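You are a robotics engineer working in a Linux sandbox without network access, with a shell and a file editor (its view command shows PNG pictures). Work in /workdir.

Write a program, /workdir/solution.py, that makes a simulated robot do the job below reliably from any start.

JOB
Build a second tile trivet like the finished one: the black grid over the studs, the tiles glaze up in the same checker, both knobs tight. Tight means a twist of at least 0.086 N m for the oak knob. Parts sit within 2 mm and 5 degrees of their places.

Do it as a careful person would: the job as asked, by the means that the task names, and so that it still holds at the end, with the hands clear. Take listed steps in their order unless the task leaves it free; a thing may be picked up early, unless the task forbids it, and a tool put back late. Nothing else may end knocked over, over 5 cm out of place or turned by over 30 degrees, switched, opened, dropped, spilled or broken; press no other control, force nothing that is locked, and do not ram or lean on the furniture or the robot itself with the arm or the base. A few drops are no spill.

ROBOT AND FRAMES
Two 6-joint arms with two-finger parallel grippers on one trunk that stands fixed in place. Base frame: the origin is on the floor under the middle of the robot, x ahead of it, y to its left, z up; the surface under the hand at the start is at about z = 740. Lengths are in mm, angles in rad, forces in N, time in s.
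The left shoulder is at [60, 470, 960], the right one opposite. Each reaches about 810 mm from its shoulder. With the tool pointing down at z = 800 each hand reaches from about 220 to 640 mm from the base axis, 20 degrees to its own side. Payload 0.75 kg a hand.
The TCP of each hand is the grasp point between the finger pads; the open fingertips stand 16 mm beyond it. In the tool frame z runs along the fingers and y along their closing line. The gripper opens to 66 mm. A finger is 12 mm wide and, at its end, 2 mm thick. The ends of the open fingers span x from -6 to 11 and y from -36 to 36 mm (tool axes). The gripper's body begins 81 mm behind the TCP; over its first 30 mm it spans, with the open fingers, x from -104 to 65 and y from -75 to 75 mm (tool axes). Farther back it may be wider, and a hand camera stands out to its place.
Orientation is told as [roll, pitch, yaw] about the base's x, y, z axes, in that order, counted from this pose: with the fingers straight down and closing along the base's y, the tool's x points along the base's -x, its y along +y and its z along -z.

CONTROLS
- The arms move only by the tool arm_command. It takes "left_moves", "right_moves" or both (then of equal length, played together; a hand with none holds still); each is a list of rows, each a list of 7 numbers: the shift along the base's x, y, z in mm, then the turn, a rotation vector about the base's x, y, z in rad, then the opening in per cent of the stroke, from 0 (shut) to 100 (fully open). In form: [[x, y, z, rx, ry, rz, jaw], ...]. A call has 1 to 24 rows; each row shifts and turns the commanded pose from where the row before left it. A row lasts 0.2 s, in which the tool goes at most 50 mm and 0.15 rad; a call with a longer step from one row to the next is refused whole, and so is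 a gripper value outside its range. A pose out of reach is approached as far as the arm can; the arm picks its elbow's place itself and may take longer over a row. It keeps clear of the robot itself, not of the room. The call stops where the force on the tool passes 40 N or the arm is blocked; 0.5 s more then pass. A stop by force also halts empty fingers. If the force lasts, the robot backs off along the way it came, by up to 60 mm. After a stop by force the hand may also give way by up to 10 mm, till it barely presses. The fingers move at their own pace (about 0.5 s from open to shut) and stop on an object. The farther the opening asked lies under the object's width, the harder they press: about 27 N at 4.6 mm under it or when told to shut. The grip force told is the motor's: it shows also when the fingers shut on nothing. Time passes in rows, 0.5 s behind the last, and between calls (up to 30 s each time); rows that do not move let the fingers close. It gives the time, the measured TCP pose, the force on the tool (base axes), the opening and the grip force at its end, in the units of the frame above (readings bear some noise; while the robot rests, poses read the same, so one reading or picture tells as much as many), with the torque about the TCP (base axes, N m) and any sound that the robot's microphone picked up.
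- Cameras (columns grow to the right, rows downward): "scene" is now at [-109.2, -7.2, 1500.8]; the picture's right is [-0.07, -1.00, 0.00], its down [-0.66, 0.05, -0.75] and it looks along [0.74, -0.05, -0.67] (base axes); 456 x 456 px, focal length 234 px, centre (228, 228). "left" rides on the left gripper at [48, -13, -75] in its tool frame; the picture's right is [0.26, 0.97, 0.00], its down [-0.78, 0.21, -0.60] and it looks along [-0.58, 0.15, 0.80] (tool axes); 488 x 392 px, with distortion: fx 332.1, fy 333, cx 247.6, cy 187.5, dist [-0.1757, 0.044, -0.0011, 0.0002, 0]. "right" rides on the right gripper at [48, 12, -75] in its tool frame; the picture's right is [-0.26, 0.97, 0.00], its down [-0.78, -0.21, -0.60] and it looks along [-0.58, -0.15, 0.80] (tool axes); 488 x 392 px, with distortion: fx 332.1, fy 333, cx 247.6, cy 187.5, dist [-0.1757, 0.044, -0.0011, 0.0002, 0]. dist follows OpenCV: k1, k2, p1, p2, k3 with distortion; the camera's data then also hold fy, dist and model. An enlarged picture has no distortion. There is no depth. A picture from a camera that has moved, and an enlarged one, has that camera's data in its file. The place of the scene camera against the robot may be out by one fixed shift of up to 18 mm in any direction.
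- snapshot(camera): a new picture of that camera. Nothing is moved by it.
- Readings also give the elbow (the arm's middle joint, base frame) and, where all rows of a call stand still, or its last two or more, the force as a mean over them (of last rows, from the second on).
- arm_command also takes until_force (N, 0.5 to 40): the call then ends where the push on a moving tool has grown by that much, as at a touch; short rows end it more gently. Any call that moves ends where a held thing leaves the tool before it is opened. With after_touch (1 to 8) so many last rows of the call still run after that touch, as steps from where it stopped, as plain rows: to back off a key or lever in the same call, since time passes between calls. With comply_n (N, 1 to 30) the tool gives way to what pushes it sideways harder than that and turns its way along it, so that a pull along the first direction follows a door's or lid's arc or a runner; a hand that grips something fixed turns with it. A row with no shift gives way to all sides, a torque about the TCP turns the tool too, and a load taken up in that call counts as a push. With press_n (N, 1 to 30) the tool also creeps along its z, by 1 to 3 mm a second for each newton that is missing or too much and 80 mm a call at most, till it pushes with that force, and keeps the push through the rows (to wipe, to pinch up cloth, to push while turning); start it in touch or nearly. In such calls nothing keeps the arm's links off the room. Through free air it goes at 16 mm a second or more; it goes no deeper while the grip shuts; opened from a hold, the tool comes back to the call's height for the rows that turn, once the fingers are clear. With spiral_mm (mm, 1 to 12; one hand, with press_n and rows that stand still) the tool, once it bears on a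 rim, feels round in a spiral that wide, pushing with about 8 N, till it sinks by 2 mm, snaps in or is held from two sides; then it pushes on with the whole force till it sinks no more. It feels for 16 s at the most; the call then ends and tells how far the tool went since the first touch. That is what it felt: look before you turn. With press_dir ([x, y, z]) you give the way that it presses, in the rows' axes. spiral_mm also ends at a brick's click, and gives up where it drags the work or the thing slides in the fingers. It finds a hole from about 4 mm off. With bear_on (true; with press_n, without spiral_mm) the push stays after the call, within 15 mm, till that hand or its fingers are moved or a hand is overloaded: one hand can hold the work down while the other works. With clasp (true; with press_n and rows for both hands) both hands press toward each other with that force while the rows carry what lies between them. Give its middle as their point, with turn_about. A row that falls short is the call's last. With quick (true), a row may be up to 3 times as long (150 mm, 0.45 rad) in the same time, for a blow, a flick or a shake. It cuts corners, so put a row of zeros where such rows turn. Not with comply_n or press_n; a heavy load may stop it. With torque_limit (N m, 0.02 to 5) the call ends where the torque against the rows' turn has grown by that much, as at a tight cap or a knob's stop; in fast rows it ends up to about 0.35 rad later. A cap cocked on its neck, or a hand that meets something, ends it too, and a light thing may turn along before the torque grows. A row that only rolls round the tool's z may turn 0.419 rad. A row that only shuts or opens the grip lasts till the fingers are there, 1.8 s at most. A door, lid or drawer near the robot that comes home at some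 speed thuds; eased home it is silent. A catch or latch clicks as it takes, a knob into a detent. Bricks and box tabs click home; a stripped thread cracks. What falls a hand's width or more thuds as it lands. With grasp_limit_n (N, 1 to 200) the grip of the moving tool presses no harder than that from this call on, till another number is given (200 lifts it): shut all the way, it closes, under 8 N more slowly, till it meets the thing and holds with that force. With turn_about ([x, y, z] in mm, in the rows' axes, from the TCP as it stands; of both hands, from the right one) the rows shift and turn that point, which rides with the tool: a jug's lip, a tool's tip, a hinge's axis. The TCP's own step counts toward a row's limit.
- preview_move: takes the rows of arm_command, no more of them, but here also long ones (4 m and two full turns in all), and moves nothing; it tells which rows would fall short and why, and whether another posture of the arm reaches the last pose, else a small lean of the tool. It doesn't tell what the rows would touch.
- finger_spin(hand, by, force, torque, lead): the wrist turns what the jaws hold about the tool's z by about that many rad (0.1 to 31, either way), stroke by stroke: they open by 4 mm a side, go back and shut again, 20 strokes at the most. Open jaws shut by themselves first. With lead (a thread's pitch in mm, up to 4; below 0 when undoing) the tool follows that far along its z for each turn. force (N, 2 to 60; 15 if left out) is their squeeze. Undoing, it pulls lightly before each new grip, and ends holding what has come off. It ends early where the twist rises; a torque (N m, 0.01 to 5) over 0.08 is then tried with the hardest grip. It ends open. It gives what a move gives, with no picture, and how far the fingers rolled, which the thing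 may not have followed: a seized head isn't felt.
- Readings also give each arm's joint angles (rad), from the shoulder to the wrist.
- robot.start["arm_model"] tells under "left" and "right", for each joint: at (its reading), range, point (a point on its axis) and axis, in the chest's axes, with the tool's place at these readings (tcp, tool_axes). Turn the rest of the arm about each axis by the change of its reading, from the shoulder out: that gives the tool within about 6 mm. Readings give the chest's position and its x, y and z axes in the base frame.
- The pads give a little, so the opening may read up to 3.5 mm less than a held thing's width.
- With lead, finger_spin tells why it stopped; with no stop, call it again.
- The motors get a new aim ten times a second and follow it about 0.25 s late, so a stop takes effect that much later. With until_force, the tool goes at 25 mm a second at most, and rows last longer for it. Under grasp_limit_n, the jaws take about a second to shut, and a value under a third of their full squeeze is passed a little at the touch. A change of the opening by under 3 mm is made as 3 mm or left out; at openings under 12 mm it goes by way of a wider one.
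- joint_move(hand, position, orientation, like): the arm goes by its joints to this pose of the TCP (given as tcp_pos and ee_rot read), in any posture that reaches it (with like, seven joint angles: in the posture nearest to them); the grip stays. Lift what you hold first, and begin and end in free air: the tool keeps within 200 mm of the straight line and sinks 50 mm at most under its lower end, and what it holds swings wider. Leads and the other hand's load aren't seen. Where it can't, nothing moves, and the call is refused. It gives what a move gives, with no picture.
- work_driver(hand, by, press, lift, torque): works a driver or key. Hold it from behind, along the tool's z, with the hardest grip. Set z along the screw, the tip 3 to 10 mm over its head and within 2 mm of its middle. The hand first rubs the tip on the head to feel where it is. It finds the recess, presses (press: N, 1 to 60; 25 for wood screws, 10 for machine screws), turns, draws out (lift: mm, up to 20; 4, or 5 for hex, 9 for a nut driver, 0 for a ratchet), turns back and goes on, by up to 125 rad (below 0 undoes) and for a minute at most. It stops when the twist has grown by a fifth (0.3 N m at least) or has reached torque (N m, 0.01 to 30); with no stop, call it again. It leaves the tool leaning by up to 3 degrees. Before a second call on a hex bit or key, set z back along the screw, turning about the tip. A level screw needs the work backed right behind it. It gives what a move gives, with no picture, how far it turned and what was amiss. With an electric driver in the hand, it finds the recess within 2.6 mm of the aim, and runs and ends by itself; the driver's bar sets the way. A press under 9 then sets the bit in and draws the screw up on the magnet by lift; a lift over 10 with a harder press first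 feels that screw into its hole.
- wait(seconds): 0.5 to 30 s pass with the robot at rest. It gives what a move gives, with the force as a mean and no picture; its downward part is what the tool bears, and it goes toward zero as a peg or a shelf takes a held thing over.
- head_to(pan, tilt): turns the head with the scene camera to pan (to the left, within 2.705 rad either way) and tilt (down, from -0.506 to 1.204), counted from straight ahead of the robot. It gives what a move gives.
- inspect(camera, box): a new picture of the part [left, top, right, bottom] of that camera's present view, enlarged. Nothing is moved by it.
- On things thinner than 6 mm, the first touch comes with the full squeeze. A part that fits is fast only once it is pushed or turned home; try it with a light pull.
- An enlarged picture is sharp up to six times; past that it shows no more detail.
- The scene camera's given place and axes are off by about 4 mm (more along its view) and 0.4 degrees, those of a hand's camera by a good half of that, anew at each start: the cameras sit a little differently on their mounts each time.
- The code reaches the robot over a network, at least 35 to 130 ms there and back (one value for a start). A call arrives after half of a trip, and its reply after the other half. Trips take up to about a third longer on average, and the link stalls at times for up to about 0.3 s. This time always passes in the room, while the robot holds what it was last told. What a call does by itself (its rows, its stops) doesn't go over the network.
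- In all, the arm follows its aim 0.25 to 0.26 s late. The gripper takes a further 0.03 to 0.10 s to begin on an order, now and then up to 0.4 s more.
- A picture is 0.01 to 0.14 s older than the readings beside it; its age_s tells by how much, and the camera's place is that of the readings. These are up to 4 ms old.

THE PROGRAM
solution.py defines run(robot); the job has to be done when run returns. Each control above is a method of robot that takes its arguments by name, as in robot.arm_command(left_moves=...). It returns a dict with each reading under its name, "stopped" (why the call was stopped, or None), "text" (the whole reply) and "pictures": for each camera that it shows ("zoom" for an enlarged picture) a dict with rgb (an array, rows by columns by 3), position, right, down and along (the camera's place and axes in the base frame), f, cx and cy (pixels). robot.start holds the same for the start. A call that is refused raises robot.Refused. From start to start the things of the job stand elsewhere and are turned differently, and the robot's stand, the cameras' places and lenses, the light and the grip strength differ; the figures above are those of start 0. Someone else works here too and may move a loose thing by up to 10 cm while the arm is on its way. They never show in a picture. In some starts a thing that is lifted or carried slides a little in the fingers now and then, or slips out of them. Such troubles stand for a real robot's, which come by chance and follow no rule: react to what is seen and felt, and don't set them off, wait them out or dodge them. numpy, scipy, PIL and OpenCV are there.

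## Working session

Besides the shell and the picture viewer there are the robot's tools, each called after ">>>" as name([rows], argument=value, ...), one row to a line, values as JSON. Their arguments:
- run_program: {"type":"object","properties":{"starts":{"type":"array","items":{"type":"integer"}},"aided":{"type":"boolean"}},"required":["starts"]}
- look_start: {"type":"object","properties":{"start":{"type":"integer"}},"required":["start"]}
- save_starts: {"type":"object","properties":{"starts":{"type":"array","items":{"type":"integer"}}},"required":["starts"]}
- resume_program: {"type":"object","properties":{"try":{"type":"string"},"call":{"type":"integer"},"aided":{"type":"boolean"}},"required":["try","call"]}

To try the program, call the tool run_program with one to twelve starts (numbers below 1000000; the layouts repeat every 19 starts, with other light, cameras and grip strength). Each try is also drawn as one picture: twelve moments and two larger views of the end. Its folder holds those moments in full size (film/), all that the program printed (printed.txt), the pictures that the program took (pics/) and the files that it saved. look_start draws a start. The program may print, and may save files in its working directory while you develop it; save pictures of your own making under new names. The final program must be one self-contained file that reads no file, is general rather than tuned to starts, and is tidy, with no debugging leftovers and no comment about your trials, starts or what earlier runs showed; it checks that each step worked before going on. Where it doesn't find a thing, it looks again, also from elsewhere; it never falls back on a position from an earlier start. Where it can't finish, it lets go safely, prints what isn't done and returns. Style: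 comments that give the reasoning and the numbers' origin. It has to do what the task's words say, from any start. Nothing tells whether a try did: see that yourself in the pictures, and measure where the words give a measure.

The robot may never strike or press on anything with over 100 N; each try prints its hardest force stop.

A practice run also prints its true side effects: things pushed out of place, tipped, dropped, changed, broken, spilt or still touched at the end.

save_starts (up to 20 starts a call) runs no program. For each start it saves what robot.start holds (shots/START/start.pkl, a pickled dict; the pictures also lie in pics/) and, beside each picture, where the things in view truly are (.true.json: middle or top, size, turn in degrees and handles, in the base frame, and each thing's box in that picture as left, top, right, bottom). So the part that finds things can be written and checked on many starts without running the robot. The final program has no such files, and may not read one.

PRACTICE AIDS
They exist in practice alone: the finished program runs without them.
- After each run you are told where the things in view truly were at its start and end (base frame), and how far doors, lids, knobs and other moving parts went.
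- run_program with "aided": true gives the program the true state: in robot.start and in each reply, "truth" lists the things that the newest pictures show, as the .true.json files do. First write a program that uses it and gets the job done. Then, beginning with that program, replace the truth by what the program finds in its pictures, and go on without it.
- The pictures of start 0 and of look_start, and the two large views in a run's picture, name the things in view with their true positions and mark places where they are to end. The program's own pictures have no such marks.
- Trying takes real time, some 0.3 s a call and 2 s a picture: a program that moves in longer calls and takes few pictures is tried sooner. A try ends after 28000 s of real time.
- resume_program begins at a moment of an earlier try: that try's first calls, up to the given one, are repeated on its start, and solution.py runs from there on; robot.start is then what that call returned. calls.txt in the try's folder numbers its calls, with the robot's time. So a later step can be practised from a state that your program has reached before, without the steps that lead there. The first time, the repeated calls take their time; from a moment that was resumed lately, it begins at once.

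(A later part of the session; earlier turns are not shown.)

```bash
cd /workdir; sed -n 1,420p dev/h_job.py
```

```text
# ---------------------------------------------------------------- the job

CRUISE = TABLE + 115     # height of an empty hand's TCP on its way; the tallest thing in reach has 66 mm
STUDS = (-STUD_X, STUD_X)
# The job asks for 0.086 N m. The wrist's friction adds up to 0.12 to one reading and about 0.04 to a mean.
TIGHT, SLIPPING = 0.22, 0.14      # enough as one reading; enough as a mean, where a weak grip slips on the knob
Stock = namedtuple('Stock', 'survey plinth loose')      # the plinth's pose is in the head camera's frame


def on_seat(seat, T, period, shift, turn):
    """Whether a part at T, which looks the same after each turn by period, lies on a seat within these bounds."""
    local = inv(seat) @ T
    return max(norm(local[:2, 3]), local[2, 3], -local[2, 3] / 2) < shift and max(tilt_of(local), abs(wrap(yaw_of(local), period))) < turn


def close_to(point, parts, reach):
    return any(norm(point - middle_of(part)) < reach for part in parts)


class Job:
    def __init__(self, robot):
        self.robot, self.belief = robot, Belief()
        self.arms = [Arm(robot, self.belief, side) for side in ('left', 'right')]
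        self.head = Head(robot, self.belief)
        self.plinth, self.grid, self.pin, self.piece = (Body(self.belief, np.eye(4), np.ones(6), None, shape)
                                                        for shape in (PLINTH_SHAPE, GRID_SHAPE, STUD_SHAPE, None))
        self.survey, self.before = None, None        # the latest survey, and the last before any tile was moved
        self.pattern, self.model = None, None        # each pocket's colour, and the finished trivet's pose
        self.loose, self.sighted = [], []            # the parts still to be built in, and all hints at such parts
        self.doubted, self.searched = [], []         # where a grasp failed, and the looks that found nothing
        self.calibrated, self.held, self.drags = set(), None, 0
        self.bare, self.filled, self.tight = set(), set(), set()      # pockets whose floor shows; pockets done; studs done

    # ---- what is where

    @property
    def grid_on(self):
        return self.grid.parent is self.plinth

    def seat(self, pocket):
        return pocket_pose(self.grid.pose, pocket)

    def stud(self, x):
        """Where a knob ends up on the stud at x."""
        return self.plinth.pose @ pose((x, 0, PLINTH_TOP + GRID_TOP))

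    def fitted(self):
        """The plinth, the grid and the parts that are built in."""
        return ([self.plinth, self.grid]
                + [Sighting(TILE_SHAPES[self.pattern[pocket]], self.seat(pocket), 1) for pocket in self.filled]
                + [Sighting(KNOB_SHAPE, self.stud(x), 1) for x in self.tight])

    def around(self, T):
        """The things that may hide, or be in the way of, a tile or knob at T."""
        return self.fitted()[:2] + [other for other in self.fitted()[2:] + self.loose
                                    if 12 < norm(other.pose[:3, 3] - T[:3, 3]) < 250]

    def set_filled(self, pockets):
        self.filled = set(pockets)
        self.grid.shape = grid_shape(POCKETS - self.filled)

    def find(self, body, guesses, view, others=()):
        """Start a plate anew from the first of the guesses (pose, sigmas) that the head's picture bears out."""
        def misfit(guess):
            body.put(*guess)
            return 0.05 * guess[1][2] ** 0.5 - body.fit(view, self.head.camera, others)[2]
        # Both ends of a plate look alike; they keep their names, so that pockets and studs do.
        guesses = [(T @ spun(np.pi * (T[:3, 0] @ body.pose[:3, 0] < 0)), sigmas) for T, sigmas in guesses]
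        guess = cheapest(guesses, misfit)[1]
        if guess is not None:
            body.put(*guess)
        if guess is None or not body.see(view, self.head.camera, others):
            raise Trouble('the plinth or the grid is not to be seen')

    def read_model(self, survey, grids):
        """Read the checker off the finished trivet. Once ours is full too, ours is the nearer one."""
        for T in sorted(grids, key=lambda T: -T[0, 3]):
            seen = {pocket: survey.colour_at(pocket_pose(T, pocket), PLINTH_TOP + 8, 6) for pocket in POCKETS}
            for colours in (('green', 'cream'), ('cream', 'green')):
                pattern = {pocket: colours[sum(pocket) % 2] for pocket in POCKETS}
                if len(seen.items() & pattern.items()) >= 7:
                    self.pattern, self.model = pattern, T
                    return
        if self.pattern is None:
            raise Trouble('the finished trivet is not to be seen')

    def find_plates(self, survey):
        if self.grid_on:
            self.plinth.loosen(lying(3, 0.03, 0, 0))
            if self.grid.see(survey.view, self.head.camera, self.fitted()):
                return
        grids, plinths = survey.grids(), survey.plinths()[:1]
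        if plinths:
            self.find(self.plinth, [(T, lying(6, 0.05)) for T in plinths], survey.view)
        self.read_model(survey, grids)
        grids = [T for T in grids if norm(T[:3, 3] - self.model[:3, 3]) > 60][:1]
        # The grid lies on its rails or on the plinth, unless it has slipped or hangs on the studs.
        self.find(self.grid, [(raised(T, height), sigmas) for T in grids for height, sigmas in
                              ((RAILS, lying(6, 0.05, 0.7)), (5, lying(10, 0.05, 5, 0.1)), (30, lying(10, 0.05, 6, 0.1)))],
                  survey.view, self.fitted()[2:])
        if not plinths:
            below = flat_pose(*self.grid.position[:2], TABLE, yaw_of(self.grid.pose))
            self.find(self.plinth, [(below, lying(3, 0.03)), (below, lying(15, 0.15))], survey.view, [self.grid])
        self.check_grid()

    def check_grid(self):
        """If the grid lies over the studs, it moves with the plinth from now on."""
        seat = raised(self.plinth.pose, PLINTH_TOP)
        if on_seat(seat, self.grid.pose, np.pi, 5.0, 0.04):
            self.plinth.put(self.plinth.pose, lying(1, 0.01))
            self.grid.put(seat, lying(0.4, 0.003, 0.1, 0.001), self.plinth)
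        return self.grid_on

    def take_stock(self):
        for arm in self.arms:
            arm.park()
        survey = self.head.survey()
        if self.survey is None:      # the head camera is up to 18 mm off, till a part of known size places it
            for T in survey.plinths()[:1]:
                self.find(self.plinth, [(T, lying(6, 0.05))], survey.view)
            survey = Survey(survey.view, self.head.camera)
        self.survey = survey
        self.find_plates(survey)
        taken = [(self.model, 45), (self.plinth.pose, 10)]
        self.loose = survey.tiles(taken) + survey.knobs(taken)
        self.sighted = self.loose + [part for part in self.sighted if not close_to(middle_of(part), self.loose, 30)]
        if self.grid_on:
            self.check_pockets(survey)
            self.before = self.before or Stock(survey, inv(self.head.camera.pose) @ self.plinth.pose, list(self.loose))

    def plinth_corners(self):
        return apply(self.plinth.pose, np.vstack(PLINTH_SHAPE.corners) * (1.2, 1.2, 2))

    def check_tile(self, view, camera, pocket):
        """Whether a tile lies flat in this pocket, and the support for that."""
        seat = self.seat(pocket)
        seen = try_pose(view, camera.pose, TILE_SHAPES[self.pattern[pocket]], seat, lying(2.5, 0.04, 1.5, 0.08), self.around(seat))
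        # A seated tile is seen within 1.4 mm and 0.06 rad; one edge left on the pocket's wall tilts it by 0.14 rad.
        return seen.support > 0.7 and on_seat(seat, seen.pose, QUARTER, 2.2, 0.07), seen.support

    def check_pockets(self, survey):
        """See which pockets hold the right tile. Where something lies over one, it counts as it did before."""
        shown = {pocket: survey.colour_at(self.seat(pocket), TILE_TOP, 6) for pocket in POCKETS}
        if set(shown.values()) != {'oak'}:
            view = self.head.look(self.plinth_corners(), 1400)
            self.see_plate(self.head, view, self.grid)
            for pocket in sorted(POCKETS):
                seated, support = self.check_tile(view, self.head.camera, pocket)
                if seated and shown[pocket] == self.pattern[pocket]:
                    self.set_filled(self.filled | {pocket})
                elif (support > 0.85 and not seated) or (support < 0.5 and shown[pocket] == 'oak'):
                    self.set_filled(self.filled - {pocket})
        self.bare = {pocket for pocket in POCKETS - self.filled if shown[pocket] == 'oak'}

    def sure(self, part):
        """Whether the head's word for a loose part will do. Specks on the table can pass for cream up to 0.75."""
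        middle = middle_of(part)
        return (part.support > (0.66 if part.shape is TILE_SHAPES['green'] else 0.8) and tilt_of(part.pose) < 0.1
                and plate_gap(self.plinth.pose, middle) > 35 and all(norm(middle - point) > 20 for point in self.doubted))

    def likely_places(self, shapes):
        """Where parts of these shapes may be, each with a guess at how unlikely that is."""
        places = [(1 - part.support, middle_of(part)) for part in self.sighted if part.shape in shapes]
        shift = self.head.camera.pose @ self.before.plinth @ inv(self.plinth.pose)
        # A part that slipped lies near where it was held last; where one lay before, there is likely nothing now.
        return places + [(0.1 + norm(point - self.piece.position) / 1500 + 0.4 * close_to(point, self.before.loose, 25), point)
                         for point in self.survey.changes(self.before.survey, shift, self.fitted()[2:] + self.loose)]

    def look_closer(self, shape, point, turn):
        """Look from a hand for a tile or knob that the head saw at a point; None if no new one is there."""
        arm = cheapest(self.arms, lambda arm: norm(point - arm.pivots[1]))[1]
        self.use(arm)
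        if not self.face(arm, point, 200, turn, steep=True):
            return None
        view, known = arm.look(), self.fitted() + self.loose
        pictures = [self.survey, Colours(view, arm.camera, self.survey.table_near(point))]

        def judge(seen):
            return plausible(seen if shape is KNOB_SHAPE else glazed(seen, pictures, known), known)

        if plate_gap(self.grid.pose, point) < 60:
            self.see_plate(arm, view, self.grid)
        seen = best_stance(view, arm.camera.pose, shape, stances_of(shape), self.survey.along_ray(point, (11, 25, 39)), known, 7, judge)
        if seen.support < 0.65 or close_to(middle_of(seen), known[2:], 11):
            return None
        self.sighted.append(seen)      # worth another look, if this one doesn't settle it
        return seen if seen.support > 0.82 else None

    def gather(self, shapes, count):
        """Make sure of so many loose parts of these shapes: by the head, else by a hand from above or from aside.

        It stops after five looks in vain; the next call goes on with other places.
        """
        found = [part for part in self.loose if part.shape in shapes and self.sure(part)][:count]
        self.loose = [part for part in self.loose if part.shape not in shapes] + found
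        places = self.likely_places(shapes) if len(found) < count else []
        looks = sorted(((odds + 0.25 * turn, point, turn) for odds, point in places for turn in (0, 1)), key=lambda look: look[0])
        most = len(self.searched) + 5
        for _, point, turn in looks:
            done = close_to(point, found, 20) or any(norm(point - at) < 10 and turn == by for at, by in self.searched)
            if len(found) < count and len(self.searched) < most and not done:
                seen = self.look_closer(shapes[0], point, turn)
                if seen is None:
                    self.searched.append((point, turn))
                else:
                    found.append(seen)
                    self.loose.append(seen)
        return found

    def see_plate(self, arm, view, plate):
        """Place the plinth or the grid by a hand's picture; if it isn't there, look round its place."""
        others = self.around(raised(plate.pose, -30)) + ([self.piece] if self.piece.parent else [])
        for shift in (0, 5):
            (plate.parent if plate.parent is self.plinth else plate).loosen(lying(shift, shift / 100, 0, 0))
            if plate.see(view, arm.camera, others) or plate.support == OUT_OF_VIEW:
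                return
        raise Trouble('the plinth or the grid is not where it was')

    def face(self, arm, point, distance, turn, steep=False):
        """Aim the arm's camera at a point from so far off, if it can. With the fingers down, it looks 36 degrees aslant."""
        def vantage(yaw, tilt):
            T = spun(bearing(point - arm.pivots[1]) + yaw) @ hold_at((0, 0, 0), tilt)
            return pose(T[:3, 3] + point - apply(T @ arm.mount, UP * distance), T[:3, :3])

        options = [vantage(yaw, tilt) for yaw in (turn, -turn) for tilt in (-0.4, -0.2, 0.0, 0.2, 0.4)]
        cost, T = cheapest([raised(T, max(0.0, CRUISE - T[2, 3])) for T in options],
                           lambda T: effort(arm, T, OPEN) - 2 * steep * T[2, 0])
        if cost < np.inf:
            arm.jaw = OPEN
            arm.travel(T, CRUISE)
        return cost < np.inf

    def use(self, arm):
        """Clear the other arm away. Before an arm's first work, two looks at the trivet calibrate it."""
        for other in self.arms:
            if other is not arm:
                other.park()
        if arm in self.calibrated:
            return
        plate = self.grid if self.grid_on else self.plinth
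        for distance, turn in ((340, 0.0), (260, 0.5)):
            if self.face(arm, plate.position, distance, turn):
                self.see_plate(arm, arm.look(calibrate=True), plate)
        self.calibrated.add(arm)

    # ---- taking and leaving things

    def grab(self, arm, body, hold):
        """From above the body: go down, shut the fingers, and check by the opening that they have it."""
        arm.move(raised(body.pose @ hold, 1), 12)
        arm.settle(body.pose @ hold, 1.6, 20, 4)
        arm.grip(0)
        if abs(arm.width - WIDTHS[body.shape]) > 4:
            raise Trouble('the fingers did not get hold of the part')
        self.held = Plan(0, arm, body, hold, body.pose)
        # The fingers centre and square what they grip; only a miss along their pads stays.
        miss = (inv(body.pose @ hold) @ arm.pose)[:3, 3] * (1, 0, 1)
        body.put(arm.pose @ inv(hold @ pose(miss)), [1.0, 0.4, 1.0, 0.015, 0.03 if body is self.grid else 0.012, 0.015], arm)

    def see_held(self, view):
        """Place the held part in the hand, where it may have slid."""
        arm, body = self.held.arm, self.held.part
        if abs(arm.width - WIDTHS[body.shape]) > 4:
            raise Trouble('the part has slipped out of the fingers')
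        # Seen face-on, a part's tilt shows only weakly: it counts as turned only if that fits clearly better.
        body.loosen([0.8, 0.2, 0.8, 0.003, 0.006, 0.003])
        firm, cov = body.fit(view, arm.camera)[2], self.belief.cov.copy()
        if firm < 0.8:
            body.loosen([3, 0.4, 2.5, 0.02, 0.12, 0.02])
            if body.fit(view, arm.camera)[2] < firm + 0.1:
                self.belief.cov = cov
        if not body.see(view, arm.camera, needed=0.45):
            raise Trouble('the part is not to be seen between the fingers')

    def tool_for(self, T):
        """The tool's pose that brings the held part to T."""
        return T @ inv(self.held.part.local)

    def release(self, room=8.0, back=0.0):
        """Open the fingers by so many mm, lift the hand clear, and stand back by so many mm to look."""
        arm, body = self.held.arm, self.held.part
        arm.grip(min(OPEN, WIDTHS[body.shape] + room))
        body.put(body.pose, [2, 2, 2, 0.03, 0.03, 0.03])
        self.held = None
        arm.arrive(arm.way_through([raised(arm.pose, 28), arm.stood_back(raised(arm.pose, 45), back)], 15))

    def set_down(self, T):
        """Lower the held part till it stands at T, and leave it there."""
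        arm = self.held.arm
        arm.move(self.tool_for(raised(T, 6)), 15)
        arm.settle(self.tool_for(raised(T, 4)), 2.0, 20, 3)
        arm.push([self.tool_for(raised(T, -2))], 3)
        self.release(14)

    def approach(self, plan):
        """Go over the part of a plan and look at it from the hand; gives what is seen there."""
        arm, part = plan.arm, plan.part
        self.use(arm)
        arm.jaw = opening_for(part.shape)
        # From straight above, a part shows no sides and lies at the picture's rim; so the hand stands back.
        arm.travel(arm.stood_back(raised(part.pose @ plan.hold, 70), 35), CRUISE)
        seen = best_stance(arm.look(), arm.camera.pose, part.shape, stances_of(part.shape), [middle_of(part)], self.around(part.pose))
        if seen.support < 0.6 or not upright(seen):
            self.doubted.append(middle_of(part))
            raise Trouble('a part is not where it was')
        self.loose = [other for other in self.loose if norm(middle_of(other) - middle_of(part)) > 12] + [seen]
        return seen

    def take(self, plan):
        """Grip the tile or knob of a plan."""
        arm, part, piece = plan.arm, plan.part, self.piece
        self.use(arm)
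        arm.jaw = opening_for(part.shape)
        self.loose = [other for other in self.loose if norm(middle_of(other) - middle_of(part)) > 1]
        piece.shape = part.shape
        piece.put(part.pose, lying(3, 0.04, 2, 0.004 if tilt_of(part.pose) < 0.03 else 0.1))
        way = twist_between(arm.pose, part.pose @ plan.hold)
        if norm(way[:2]) > 60 or norm(way[3:]) > 0.3:
            arm.travel(raised(part.pose @ plan.hold, 70), CRUISE)
        # The last look is from just over the part, in case it has been moved in the meantime.
        arm.move(raised(part.pose @ plan.hold, 26), 15)
        self.doubted.append(middle_of(part))
        if not piece.see(arm.look(), arm.camera, self.around(part.pose)):
            raise Trouble('a part is not where it was')
        self.grab(arm, piece, plan.hold)
        self.doubted.pop()
        self.sighted, self.searched = [other for other in self.sighted if not close_to(middle_of(other), [part], 25)], []

    def mend_grip(self):
        """The arm comes to rest up to 4 mm too high or too low on a tile. If the camera shows that, grip anew."""
        _, arm, piece, hold, _ = self.held
        for _ in range(3):
            self.see_held(arm.look())
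            if abs(arm.position[2] - (piece.pose @ hold)[2, 3]) < 1.6:
                return
            arm.grip(opening_for(piece.shape))
            piece.put(piece.pose, np.ones(6))
            self.held = None
            self.grab(arm, piece, hold)

    def set_aside(self, part):
        """Take a part that has fallen, and stand it on bare table, as near to upright as one grasp can."""
        plinth = self.plinth.pose
        tiles = [other for other in self.loose if other.shape is not KNOB_SHAPE]
        room = np.minimum.reduce([self.survey.room(plinth, tiles), plate_gap(plinth, PLAN), PLAN[..., 0] - self.survey.edge])
        plan = plan_turn(self.arms, part, np.float32(room), self.fitted() + self.loose)
        if plan is None:
            raise Trouble('a part lies where no hand gets at it')
        self.take(plan)
        arm = plan.arm
        arm.move(raised(arm.pose, max(25, TABLE + 80 - middle_of(part)[2])), 10)
        T = self.tool_for(raised(plan.goal, 55))
        arm.travel(T, T[2, 3])
        self.see_held(arm.look())
        self.set_down(plan.goal)

    def carry(self, plate, place, height):
        """Carry the held part low, so that it would not fall far, to so high over a place on the plate."""
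        T = self.tool_for(raised(plate.pose @ place, height))
        self.held.arm.travel(T, T[2, 3])
        return self.look_over()

    def look_over(self):
        """Place both the held part and the trivet by one picture, so that the arm's errors drop out."""
        view = self.held.arm.look()
        self.see_held(view)
        self.see_plate(self.held.arm, view, self.grid)
        return view

    def touched(self):
        """The trivet slides at a few newtons, and the grid has some play on the studs."""
        self.plinth.loosen(lying(2, 0.02, 0, 0))
        self.grid.loosen(lying(0.3, 0.002, 0, 0))

    # ---- the plinth

    def plan_drag(self):
        """Where the plinth has to go for the arms to reach all of it from above, and by which way."""
        room = np.float32(np.minimum(self.survey.room(self.plinth.pose, self.loose), PLAN[..., 0] - self.survey.edge + 4))
        rim = np.vstack([PLINTH_SHAPE.samples[::3, :3], *PLINTH_SHAPE.corners])
        here = np.r_[self.plinth.position[:2], yaw_of(self.plinth.pose)]
        spots = PLAN[::3, ::3][norm(PLAN[::3, ::3] - here[:2]) < 260]

        def crowding(x, y, yaw):
            """How much is missing of 10 mm of room all round."""
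            return max(0.0, 10 - look_up(room, apply(flat_pose(x, y, TABLE, yaw), rim)).min())

        # Crosswise, each stud is near one arm, and the body can come close to the table's edge.
        _, goal = cheapest(spots, lambda spot: max(norm(spot - arm.pivots[1, :2]) for arm in self.arms)
                           + 30 * crowding(*spot, QUARTER))
        turn = wrap(QUARTER - here[2], np.pi)
        if norm(goal - here[:2]) < 20 and abs(turn) < 0.15:
            return None
        options = []
        for yaw in here[2] + np.array([turn, turn - np.copysign(np.pi, turn)]):
            # It turns on the way to some spot that has room for that, and goes straight from there.
            ways = (np.vstack([np.linspace(here, (*spot, yaw), 9), np.linspace((*spot, yaw), (*goal, yaw), 5)[1:]])
                    for spot in spots[::7] if norm(spot - here[:2]) + norm(spot - goal) < norm(goal - here[:2]) + 60)
            toll, way = cheapest(ways, lambda way: np.mean([crowding(*step) for step in way]) / 2
                                 + norm(np.diff(way[:, :2], axis=0)).sum() / 500)
            poses = [flat_pose(x, y, TABLE, angle) for x, y, angle in way]
            for arm in self.arms:
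                for hold in TAB_HOLDS:
                    tools = [T @ hold for T in poses[::2]]
                    cost = toll + 0.3 * abs(yaw - here[2]) + max(effort(arm, T, OPEN) for T in tools)
                    if cost < np.inf and abs(np.diff([arm.posture(T) for T in tools], axis=0)).max() < 2:
                        options.append(Plan(cost, arm, self.plinth, hold, poses))
        return cheapest(options, lambda plan: plan.cost)[1]

    def drag(self, plan):
        """Draw the plinth over the table by one of its tabs."""
        arm, plinth = plan.arm, self.plinth
        self.use(arm)
        arm.jaw = OPEN
        arm.travel(raised(plinth.pose @ plan.hold, 70), CRUISE)
        self.see_plate(arm, arm.look(), plinth)
        self.grab(arm, plinth, plan.hold)
        self.held = self.held._replace(goal=None)
        arm.push([self.tool_for(raised(T, 2)) for T in plan.goal[1:]], 10)
        arm.settle(self.tool_for(plan.goal[-1]), 3.0, 100, 2)
```

```bash
cd /workdir; sed -n 420,760p dev/h_job.py
```

```text
        arm.settle(self.tool_for(plan.goal[-1]), 3.0, 100, 2)
        self.release(OPEN)

    # ---- the grid

    def lay_grid(self):
        grid, plinth = self.grid, self.plinth
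        plan = plan_carry(self.arms, [Sighting(GRID_SHAPE, grid.pose, 1)], GRID_HOLDS,
                          raised(plinth.pose, PLINTH_TOP), self.loose)
        if plan is None:
            raise Trouble('no arm reaches both the grid and the plinth')
        arm, hold, seat = plan.arm, inv(grid.pose) @ plan.part.pose @ plan.hold, inv(plinth.pose) @ plan.goal
        seat = seat @ inv(plan.part.pose) @ grid.pose
        self.use(arm)
        arm.jaw = opening_for(GRID_SHAPE)
        arm.travel(raised(grid.pose @ hold, 90), CRUISE)
        self.see_plate(arm, arm.look(), grid)
        arm.move(raised(grid.pose @ hold, 25), 15)
        self.see_plate(arm, arm.look(), grid)
        self.grab(arm, grid, hold)
        arm.move(raised(arm.pose, 30), 8)
        T = self.tool_for(raised(plinth.pose @ seat, STUD + 18))
        arm.travel(T, T[2, 3])
        self.see_from_head(arm)
        self.held = self.held._replace(goal=None)
        if any(self.thread_grid(seat) for _ in range(3)):
            self.swing_grid(seat)
        self.release(14)

    def see_from_head(self, arm):
        """The held grid hides the plinth from the hand; the head sees both in one picture."""
        self.see_held(arm.look())
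        view = self.head.look(self.plinth_corners(), 1400)
        into = inv(self.head.camera.pose) @ arm.pose
        view.cover(apply(into, [(x, y, z) for x in (-104, 70) for y in (-75, 75) for z in (-60, -240)]), 4)
        view.cover(apply(into, [(x, y, z) for x in (-25, 25) for y in (-30, 30) for z in (0, -60)]), 4)
        self.plinth.loosen(lying(0.5, 0.003, 0, 0))
        self.grid.see(view, self.head.camera)
        self.see_plate(self.head, view, self.plinth)

    def thread_grid(self, seat):
        """One attempt to lower the held grid over the studs; tells whether at least one of them went in."""
        arm = self.held.arm

        def over(height):
            return self.tool_for(raised(self.plinth.pose @ seat, height))

        arm.move(over(STUD + 5), 6)
        self.see_from_head(arm)
        arm.settle(over(STUD + 3), 0.9, STUD_X)
        arm.push([over(STUD - 6)], 2)
        if arm.position[2] > over(STUD - 3.5)[2, 3]:
            arm.send([np.zeros(6)] * 2, press_n=5, spiral_mm=4, press_dir=[0, 0, -1])
        self.touched()
        return arm.position[2] < over(STUD - 2.5)[2, 3]

    def swing_grid(self, seat):
        """Let go of the grid, and nudge it to either side with the open fingers in its pockets.

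        The holes have half a mm of play, so often just one has its stud. The grid then swings round that
        stud, which takes the other hole over the other stud, and drops by its own weight.
        """
        arm, T = self.held.arm, self.plinth.pose @ seat
        arm.grip(WIDTHS[GRID_SHAPE] + 8)
        middle = self.tool_for(raised(T, 7))
        fingers = apply(inv(T) @ middle, np.vstack([finger_section(arm.jaw, 1, back) for back in (0, 8)]))[:, 1]
        shifts = (POCKET / 2 + 5 - fingers.max(), -POCKET / 2 - 5 - fingers.min(), 0)
        arm.push([middle] + [nudged(middle, np.r_[T[:3, 1] * shift, 0, 0, 0]) for shift in shifts], 2)

    # ---- the tiles and the knobs

    def plan_fetch(self, parts, holds, goal):
        """Where no arm reaches both a part and its goal, the other arm hands it on by setting it down on a tile."""
        shape, obstacles = parts[0].shape, self.fitted() + self.loose
        plan = plan_carry(self.arms, parts, holds, goal, obstacles)
        if plan is not None and plan.cost < 3.5:
            return plan
        tops = [raised(self.seat(pocket), TILE_TOP) for pocket in self.filled]
        relays = [(plan_carry([giver], parts, KNOB_HOLDS if shape is KNOB_SHAPE else holds, top, obstacles),
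                   plan_carry([taker], [Sighting(shape, top, 1)], holds, goal, []))
                  for top in tops for giver, taker in (self.arms, self.arms[::-1])]
        cost, relay = cheapest(relays, lambda pair: pair[0].cost + pair[1].cost if all(pair) else np.inf)
        return relay[0] if cost < (plan.cost if plan else np.inf) else plan

    def fetch(self, parts, holds, plate, place):
        """Take one of these parts so that it can go to a place on the plate; gives that place, turned to suit."""
        def plan_for(parts):
            plan = self.plan_fetch(parts, holds, plate.pose @ place)
            if plan is None:
                raise Trouble('a part is out of reach')
            return plan

        for _ in range(3):
            plan = plan_for([self.approach(plan_for(parts))])
            goal = inv(plate.pose) @ plan.goal
            self.take(plan)
            if holds is TILE_HOLDS:
                self.mend_grip()
            plan.arm.move(raised(plan.arm.pose, 30), 10)
            if norm(goal[:3, 3] - place[:3, 3]) < 6:
                return goal
            self.carry(plate, goal, 35)
            self.set_down(plate.pose @ goal)
            parts = [Sighting(self.piece.shape, self.piece.pose, 1)]
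            self.loose += parts
        raise Trouble('a part could not be handed on')

    def fill_pockets(self):
        """Clear away the topmost tile that has fallen astray; if there is none, set tile after tile."""
        tiles = self.gather([TILE_SHAPES['cream'], TILE_SHAPES['green']], len(POCKETS - self.filled))
        # On its board, a tile's middle is 16 mm over the table.
        strays = [tile for tile in tiles if not upright(tile) or middle_of(tile)[2] > TABLE + 25
                  or plate_gap(self.plinth.pose, middle_of(tile)) < 15]
        if strays:
            return self.set_aside(max(strays, key=lambda tile: middle_of(tile)[2]))
        while self.filled != POCKETS:
            self.set_tile(*self.next_tile())

    def next_tile(self):
        """Which pocket to fill next, and the tiles to choose from."""
        for pocket in sorted(self.bare, key=lambda pocket: norm(self.seat(pocket)[:3, 3] - self.arms[0].pivots[1])):
            parts = [part for part in self.loose if part.shape is TILE_SHAPES[self.pattern[pocket]]]
            if parts and self.plan_fetch(parts, TILE_HOLDS, self.seat(pocket)):
                return pocket, parts
        raise Trouble('no tile for a free pocket is in view and in reach')

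    def slide_in(self, seat):
        """One attempt to set the held tile into a pocket (its seat in the grid's frame); tells whether it sank.

        The pocket has about 1 mm of play, less than the hand's own scatter. So the tile is dipped in by one
        corner, 5 mm short of the pocket's corner each way, till its side corners bear on the grid. Under that
        light push it slides on till both walls stop it; then it is square, and is levelled and pressed home.
        """
        arm = self.held.arm

        def stage(*place):
            return self.tool_for(dipped(arm, self.grid.pose @ seat, *place))

        arm.move(raised(arm.pose, max(0.0, stage(0, GRID_TOP + 8)[2, 3] - arm.position[2])), 5)
        arm.move(stage(-5, GRID_TOP + 10), 12)
        self.look_over()
        arm.settle(stage(-5, GRID_TOP + 3.5), 1.3)
        way = arm.way_through([stage(-5, GRID_TOP - 4), stage(2, GRID_TOP - 5), stage(0, -3, 0)], 2)
        self.held = self.held._replace(goal=None)
        arm.follow(way)
        self.touched()
        self.look_over()
        return (inv(self.grid.pose @ seat) @ self.piece.pose)[2, 3] < GRID_TOP - 2

    def set_tile(self, pocket, parts):
        seat = self.fetch(parts, TILE_HOLDS, self.grid, pocket_pose(np.eye(4), pocket))
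        arm = self.held.arm
        self.carry(self.grid, seat, 40)
        any(self.slide_in(seat) for _ in range(3))
        self.release(back=70)
        self.bare.remove(pocket)
        self.set_filled(self.filled | {pocket})
        view = arm.look()
        self.see_plate(arm, view, self.grid)
        if not self.check_tile(view, arm.camera, pocket)[0]:
            self.set_filled(self.filled - {pocket})
            raise Trouble('a tile does not lie flat in its pocket')

    def thread_knob(self, seat, shift):
        """One attempt to push the held knob onto its stud; tells whether it sank by the 6 mm of plain bore."""
        arm = self.held.arm

        def over(height):
            return self.tool_for(self.plinth.pose @ seat @ pose(shift + UP * height))

        arm.move(over(STUD_END + 6), 12)
        self.look_over()
        arm.settle(over(STUD_END + 3), 0.6, 0)
        arm.push([over(0)], 2)
        self.touched()
        self.look_over()
        return (inv(self.plinth.pose @ seat) @ self.piece.pose)[2, 3] < STUD_END - 3

    def regrip(self, T):
        """Open, roll back, and shut on the knob at T again. A few mm off, the fingers find its middle by themselves."""
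        arm = self.held.arm
        arm.grip(opening_for(KNOB_SHAPE) - 3)
        arm.roll(-1.6 - arm.wrist)
        goal = T @ SPINNING_HOLD
        goal = pose(goal[:3, 3], rot(UP * (yaw_of(arm.pose) - yaw_of(goal))) @ goal[:3, :3])
        miss = twist_between(arm.pose, goal)
        if norm(miss[:3]) > 3.5 or norm(miss[3:]) > 0.07:
            arm.settle(goal, 1.5, 0, 2)
            arm.relax()
        arm.grip(0)
        if abs(arm.width - WIDTHS[KNOB_SHAPE]) > 5:
            raise Trouble('a knob has come off its stud')

    def is_tight(self):
        """Turn the held knob on in small steps, and tell whether it has taken the twist asked for."""
        arm, twists = self.held.arm, []
        for _ in range(8):      # against a seated knob, each such step adds up to 0.2 N m
            arm.roll(0.04)
            twists.append(arm.twist())
            if abs(arm.width - WIDTHS[KNOB_SHAPE]) > 4:
                return False
            if twists[-1] > TIGHT:
                return True
        return np.mean(twists[1:]) > SLIPPING

    def tighten(self, x):
        """Screw the held knob down, stroke by stroke, till it is tight."""
        arm, turned = self.held.arm, 0.0
        self.held = self.held._replace(goal=None)
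        height = (inv(self.stud(x)) @ self.piece.pose)[2, 3].clip(0, STUD_END - 6)
        arm.relax()
        askew = twist_between(self.piece.local, inv(SPINNING_HOLD))
        if norm(askew[:2]) > 3 or norm(askew[3:5]) > 0.07:       # it has slid in the fingers
            self.regrip(raised(self.stud(x), height))
        for _ in range(24):      # the thread has a pitch of 1 mm and takes about 35 rad, or 11 strokes
            start = arm.wrist
            if (arm.roll(min(3.3, 2.8 - start), torque_limit=0.12) or arm.twist() > 0.13) and self.is_tight():
                return
            turned += arm.wrist - start
            self.regrip(raised(self.stud(x), max(0.0, height - turned / (2 * np.pi))))
        raise Trouble('a knob does not get tight')

    def put_on(self, knobs, x):
        """Fetch one of the knobs and push it onto the stud at x."""
        seat = self.fetch(knobs, [SPINNING_HOLD], self.plinth, inv(self.plinth.pose) @ self.stud(x))
        view = self.carry(self.plinth, seat, 45)
        # The grid has play on the studs, so the stud itself has to be seen.
        self.pin.put(self.stud(x), np.full(6, 1e-3), self.plinth)
        self.pin.see(view, self.held.arm.camera, [self.piece])
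        if not any(self.thread_knob(seat, 1.5 * shift) for shift in [0 * UP] + SIDES):
            raise Trouble('a knob does not go onto its stud')

    def screw_knob(self):
        """Finish a knob that is on its stud already, or else screw on the next; one that has fallen is stood up first."""
        studs = [x for x in STUDS if x not in self.tight]
        knobs = self.gather([KNOB_SHAPE], len(studs))
        standing = [knob for knob in knobs if tilt_of(knob.pose) < 0.2]
        begun = [(x, knob) for x in studs for knob in standing if norm(knob.pose[:2, 3] - self.stud(x)[:2, 3]) < 7]
        fallen = [knob for knob in knobs if tilt_of(knob.pose) >= 0.2]
        if begun:
            x, knob = begun[0]
            plan = plan_carry(self.arms, [knob], [SPINNING_HOLD], knob.pose, [])
            if plan is None:
                raise Trouble('a stud is out of reach')
            self.take(plan)
        elif fallen:
            return self.set_aside(fallen[0])
        elif standing:
            x = studs[0]
            self.put_on(standing, x)
        else:
            raise Trouble('a knob is not to be seen')
        arm = self.held.arm
        self.tighten(x)
        self.touched()
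        self.release(14, back=50)
        view = arm.look()
        self.see_plate(arm, view, self.grid)
        seen = try_pose(view, arm.camera.pose, KNOB_SHAPE, self.stud(x), lying(1.5, 0.01, 3, 0.01), self.around(self.stud(x)))
        if seen.support < 0.55 or (inv(self.stud(x)) @ seen.pose)[2, 3] > 3:
            raise Trouble('a knob is not down on the grid')
        self.tight.add(x)

    # ---- all of it

    def undone(self):
        """What is left to do, in words."""
        tiles, knobs = len(POCKETS - self.filled), len(STUDS) - len(self.tight)
        return ', '.join(words for words, left in (('the grid is not over the studs', not self.grid_on),
                                                   (f'{tiles} of the tiles not set', tiles),
                                                   (f'{knobs} of the knobs not tight', knobs)) if left)

    def work(self):
        """Look over the table and do the next stage of the job. Tells whether all was found done."""
        self.take_stock()
        if self.filled and not self.grid_on:
            raise Trouble('the grid does not lie flat round the tiles')
        if not self.grid_on:
            plan = self.plan_drag() if self.drags < 3 else None
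            if plan:
                self.drags += 1
                self.drag(plan)
            else:
                self.lay_grid()
        elif self.filled != POCKETS:
            self.fill_pockets()
        elif len(self.tight) < len(STUDS):
            self.screw_knob()
        else:
            return True
        return False

    def let_go(self):
        """After a step that failed: put back what is still held, unless it has met the trivet, and open the hands."""
        try:
            if self.held:
                arm, body, home = self.held.arm, self.held.part, self.held.goal
                arm.relax()
                if home is None or abs(arm.width - WIDTHS[body.shape]) > 4:
                    self.release()
                else:
                    arm.travel(self.tool_for(raised(home, 30)), self.tool_for(raised(body.pose, TABLE + 60 - body.position[2]))[2, 3])
                    self.set_down(home)
        except Exception as trouble:
            print('Letting go where the hand is:', trouble)
        if self.held:
            self.held.part.put(self.held.part.pose, np.ones(6))
            self.held = None
        for arm in self.arms:
            if arm.jaw == 0:
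                arm.grip(min(OPEN, arm.width + 10))


def run(robot):
    job, history = Job(robot), []
    # It gives up once a dozen rounds have ended with the same things left to do.
    while history.count(job.undone()) < 12:
        try:
            if job.work():
                return
        except Exception as trouble:      # whatever it was, the hands are freed and the table is looked over anew
            print('Starting over from a new look:', trouble)
            job.let_go()
        history.append(job.undone())
    for arm in job.arms:
        arm.park()
    print('Not done:', job.undone() or 'the last check of the trivet')
```

```bash
cd /workdir; cat dev/a_geom.py dev/b_shapes.py
```

```text
from collections import namedtuple
from functools import lru_cache

import cv2
import numpy as np
from scipy.spatial import ConvexHull
from scipy.spatial.transform import Rotation

# ---------------------------------------------------------------- geometry
# Poses are 4x4 matrices in mm; a twist is [shift, rotation vector].

AHEAD, LEFT, UP = np.eye(3)
QUARTER = np.pi / 2
FINGERS_DOWN = np.diag([-1.0, 1.0, -1.0])   # the tool's axes at roll = pitch = yaw = 0


def rot(vector):
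    return Rotation.from_rotvec(vector).as_matrix()


def rotvec(matrix):
    return Rotation.from_matrix(matrix).as_rotvec()


def pose(position=(0, 0, 0), axes=None):
    T = np.eye(4)
    T[:3, 3] = position
    if axes is not None:
        T[:3, :3] = axes
    return T


def flat_pose(x, y, z, yaw):
    return pose((x, y, z), rot(UP * yaw))


def inv(T):
    return pose(-T[:3, :3].T @ T[:3, 3], T[:3, :3].T)


def apply(T, points):
    return np.asarray(points, float) @ T[:3, :3].T + T[:3, 3]


def nudged(T, twist):
    """T shifted, and turned about its own origin, by a twist in the outer axes."""
    return pose(T[:3, 3] + twist[:3], rot(twist[3:]) @ T[:3, :3])


def raised(T, height):
    return pose(T[:3, 3] + UP * height, T[:3, :3])


def twist_between(A, B):
    """The twist that nudges A into B."""
    return np.r_[B[:3, 3] - A[:3, 3], rotvec(B[:3, :3] @ A[:3, :3].T)]


def spun(angle):
    return pose(axes=rot(UP * angle))


def bearing(v):
    return np.arctan2(v[1], v[0])


def yaw_of(T):
    return bearing(T[:3, 0])


def tilt_of(T):
    return np.arccos(np.clip(T[2, 2], -1, 1))


def wrap(angle, period=2 * np.pi):
    return (angle + period / 2) % period - period / 2


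def norm(v):
    return np.linalg.norm(v, axis=-1)


def unit(v):
    return v / np.maximum(norm(v), 1e-9)[..., None]


def dot(a, b):
    return (a * b).sum(-1)


def skew(v):
    return np.cross(np.eye(3), v)


def square_up(axes):
    """The rotation nearest to axes that were told with few decimals."""
    u, _, vt = np.linalg.svd(axes)
    return u @ vt


# ---------------------------------------------------------------- the parts
# Sizes in mm, measured in enlarged pictures. A part's frame lies in the middle of its
# underside, with z up and x along its length.

TABLE = 740.0            # height of the table top; the filter bends the robot's errors round it
BOARD = 9.0              # thickness of the two boards on which the parts are laid out
RAILS = 21.0             # height over the table at which the grid lies on its board
BODY, LENGTH, TAB = 171.5, 251.0, 47.8     # plinth and grid: square body, length and width over the tabs
PLINTH_TOP = 20.0
STUD_X, STUD = 107.0, 17.0                # the studs' distance from the middle, and their length
GRID_TOP, PITCH, POCKET = 5.7, 56.1, 41.3
STUD_END = STUD - GRID_TOP
TILE, TILE_TOP = 39.8, 13.7
HEAD_RADIUS, STEM_RADIUS, STEM_TOP, KNOB_TOP = 14.8, 8.8, 16.2, 32.3
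FINGERTIP = np.array([3.6, 0.0, 16.0])     # middle between the fingers' ends, in the tool's frame
POCKETS = frozenset((i, j) for i in (-1, 0, 1) for j in (-1, 0, 1))


class Shape:
    """A rigid shape: samples along its rounded edges, and convex solids that fill it.

    tint weighs the logarithms of red, green and blue so that the shape scores higher than
    what lies round it; None where no such weighing exists.
    """

    def __init__(self, tint, narrowest, glazed=False):
        self.tint, self.narrowest, self.glazed = tint, narrowest, glazed
        self.samples = np.zeros((0, 11))     # core point, both faces' normals, radius, solid
        self.solids, self.corners = [], []

    def add_solid(self, corners):
        self.corners.append(np.array(corners, float))
        self.solids.append(np.unique(ConvexHull(corners).equations.round(6), axis=0))

    def add_block(self, x0, x1, half_width, height):
        self.add_solid([(x, y, z) for x in (x0, x1) for y in (-half_width, half_width)
                        for z in (0, height)])

    def add_edge(self, start, end, face, other_face, radius, count):
        """An edge of the latest solid, told by where its two faces would meet unrounded."""
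        share = (np.arange(count)[:, None] + 0.5) / count
        points = (1 - share) * start + share * end - radius * (np.asarray(face) + other_face)
        rest = np.r_[face, other_face, radius, len(self.solids) - 1]
        self.samples = np.vstack([self.samples, np.c_[points, np.tile(rest, (count, 1))]])

    def add_wall(self, middle, normal, width, height, radius, step):
        """The upper and lower edge of an upright wall."""
        along = np.cross(UP, normal) * width / 2
        for z, face in ((0, -UP), (height, UP)):
            self.add_edge(middle - along + UP * z, middle + along + UP * z, face, normal, radius,
                          max(2, round(width / step)))

    def outline(self, eye):
        """Edge samples that face the eye: point, tangent, way out, whether it is a silhouette, solid."""
        core, face, other = np.split(self.samples[:, :9], 3, axis=1)
        ray, tangent = unit(eye - core), unit(np.cross(face, other))
        slant = np.c_[dot(face, ray), dot(other, ray)]
        facing = slant > 0
        rim = facing[:, 0] != facing[:, 1]
        out = unit(np.cross(tangent, ray))
        out *= np.sign(dot(out, face + other))[:, None]
        points = core + self.samples[:, 9:10] * np.where(rim[:, None], out, unit(face + other))
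        keep = rim | (facing.all(1) & self.glazed)
        rim &= (slant.max(1) > 0.3) | (not self.glazed)     # at a grazing angle, glaze mirrors what is beside it
        return points[keep], tangent[keep], out[keep], rim[keep], self.samples[keep, 10]

    def gap(self, points):
        """About how far the nearest of these points lies outside the shape."""
        return min((points @ planes[:, :3].T + planes[:, 3]).max(1).min() for planes in self.solids)

    def hides(self, points, eye, own=None):
        """Which points' rays to the eye pass through the shape (but for each point's own solid)."""
        hidden = np.zeros(len(points), bool)
        for index, planes in enumerate(self.solids):
            # The top is lowered a little, so that what rests on it stays in view.
            depth = points @ planes[:, :3].T + planes[:, 3] + 0.7 * planes[:, 2] - 0.2
            slope = (eye - points) @ planes[:, :3].T + 1e-12
            enter = np.where(slope < 0, -depth / slope, 0).max(1)
            leave = np.where(slope > 0, -depth / slope, 1).min(1)
            hidden |= (np.maximum(enter, 0) < leave) & (own != index)
        return hidden


SIDES = [AHEAD, LEFT, -AHEAD, -LEFT]
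ORANGE, GREEN, BLACK, BRIGHT = (0.0, 1.0, -1.0), (-1.0, 1.0, 0.0), (-0.4, -0.2, 0.0), (0.0, 0.2, 0.4)
OAK = (0.35, 1.0, -1.0)      # orange and bright, since a knob is also seen against the black grid


def plate_shape(tint, narrowest, height, radius, pockets=()):
    """The plinth or the grid. The walls are told without their rounded corners."""
    shape = Shape(tint, narrowest)
    shape.add_block(-BODY / 2, BODY / 2, BODY / 2, height)
    for s in (-1, 1):
        shape.add_wall(s * LEFT * BODY / 2, s * LEFT, BODY - 16, height, radius, 6)
        for t in (-1, 1):
            shape.add_wall(np.array([s * BODY / 2, t * (BODY + TAB - 4) / 4, 0]), s * AHEAD,
                           (BODY - TAB) / 2 - 12, height, radius, 6)
    for i, j in pockets:
        for side in SIDES:
            shape.add_wall(np.array([i, j, 0]) * PITCH - side * POCKET / 2, side, POCKET - 6,
                           height, radius, 4)
    for s in (-1, 1):
        shape.add_block(s * BODY / 2, s * LENGTH / 2, TAB / 2, height)
        shape.add_wall(s * AHEAD * LENGTH / 2, s * AHEAD, TAB - 24, height, radius, 4)
        for t in (-1, 1):
            shape.add_wall(np.array([s * (BODY + LENGTH - 16) / 4, t * TAB / 2, 0]), t * LEFT,
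                           (LENGTH - BODY) / 2 - 16, height, radius, 5)
    return shape


@lru_cache(None)
def grid_shape(empty):
    """The grid with these pockets empty. Beside a tile, a pocket's wall is black on black and is left out."""
    return plate_shape(BLACK, PITCH - POCKET, GRID_TOP, 0.3, sorted(empty))


def tile_shape(tint):
    shape = Shape(tint, TILE, glazed=True)
    shape.add_block(-TILE / 2, TILE / 2, TILE / 2, TILE_TOP)
    for side, neighbour in zip(SIDES, SIDES[1:] + SIDES[:1]):
        shape.add_wall(side * TILE / 2, side, TILE - 6, TILE_TOP, 0.5, 3)
        corner = (side + neighbour) * TILE / 2
        shape.add_edge(corner + 2 * UP, corner + (TILE_TOP - 2) * UP, side, neighbour, 0.6, 4)
    return shape


def turned_shape(tint, cylinders):
    """Upright cylinders, each told by its radius, its ends' heights and its rims (height, face, rounding)."""
    shape = Shape(tint, 2 * cylinders[0][0])
    round_about = [rot(UP * a) @ AHEAD for a in np.arange(32) * np.pi / 16]
    for radius, low, high, rims in cylinders:
        shape.add_solid([way * radius + UP * z for way in round_about[::2] for z in (low, high)])
        for z, face, rounding in rims:
            for way in round_about:
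                shape.add_edge(way * radius + UP * z, way * radius + UP * z, face, way, rounding, 1)
        # A cylinder's flank is four edges, each rounded with the whole radius.
        for side, neighbour in zip(SIDES, SIDES[1:] + SIDES[:1]):
            corner = (side + neighbour) * radius
            shape.add_edge(corner + UP * (low + 2), corner + UP * (high - 3), side, neighbour, radius, 4)
    return shape


def finger_section(opening, side, back):
    """Corners of a finger's cross-section, so far back from its tip, in the tool's frame."""
    far, near = -1.35 - 0.353 * back, 8.5 + 0.202 * back
    inner, outer = opening / 2 + 0.095 * back, opening / 2 + 2.15 + 0.426 * back
    return np.array([(x, side * y, FINGERTIP[2] - back)
                     for x, y in ((far, inner), (near, inner), (near, outer), (far, outer))])


def fingers_shape(opening):
    """The last 24 mm of both fingers, where their edges are straight."""
    shape = Shape(BLACK, 10.0)
    for side in (-1, 1):
        tip, root = finger_section(opening, side, 0), finger_section(opening, side, 24)
        shape.add_solid(np.vstack([tip, root]))
        faces = [-side * unit(np.cross(root[k] - tip[k], tip[k - 1] - tip[k])) for k in range(4)]
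        for k in range(4):
            shape.add_edge(0.9 * tip[k] + 0.1 * root[k], root[k], faces[k], faces[k - 3], 0.0, 12)
        shape.add_edge(tip[0] + AHEAD, tip[1] - AHEAD, faces[1], UP, 0.0, 8)
    return shape


PLINTH_SHAPE = plate_shape(ORANGE, TAB, PLINTH_TOP, 1.5)
GRID_SHAPE = grid_shape(POCKETS)
TILE_SHAPES = {'green': tile_shape(GREEN), 'cream': tile_shape(None)}
KNOB_SHAPE = turned_shape(OAK, [(STEM_RADIUS, 0, STEM_TOP, [(0, -UP, 0.5)]),
                                (HEAD_RADIUS, STEM_TOP, KNOB_TOP, [(STEM_TOP, -UP, 1.5), (KNOB_TOP, UP, 5.5)])])
STUD_SHAPE = turned_shape(BRIGHT, [(3.0, 0, STUD_END, [(STUD_END, UP, 0.7)])])     # as much as shows over the grid
```

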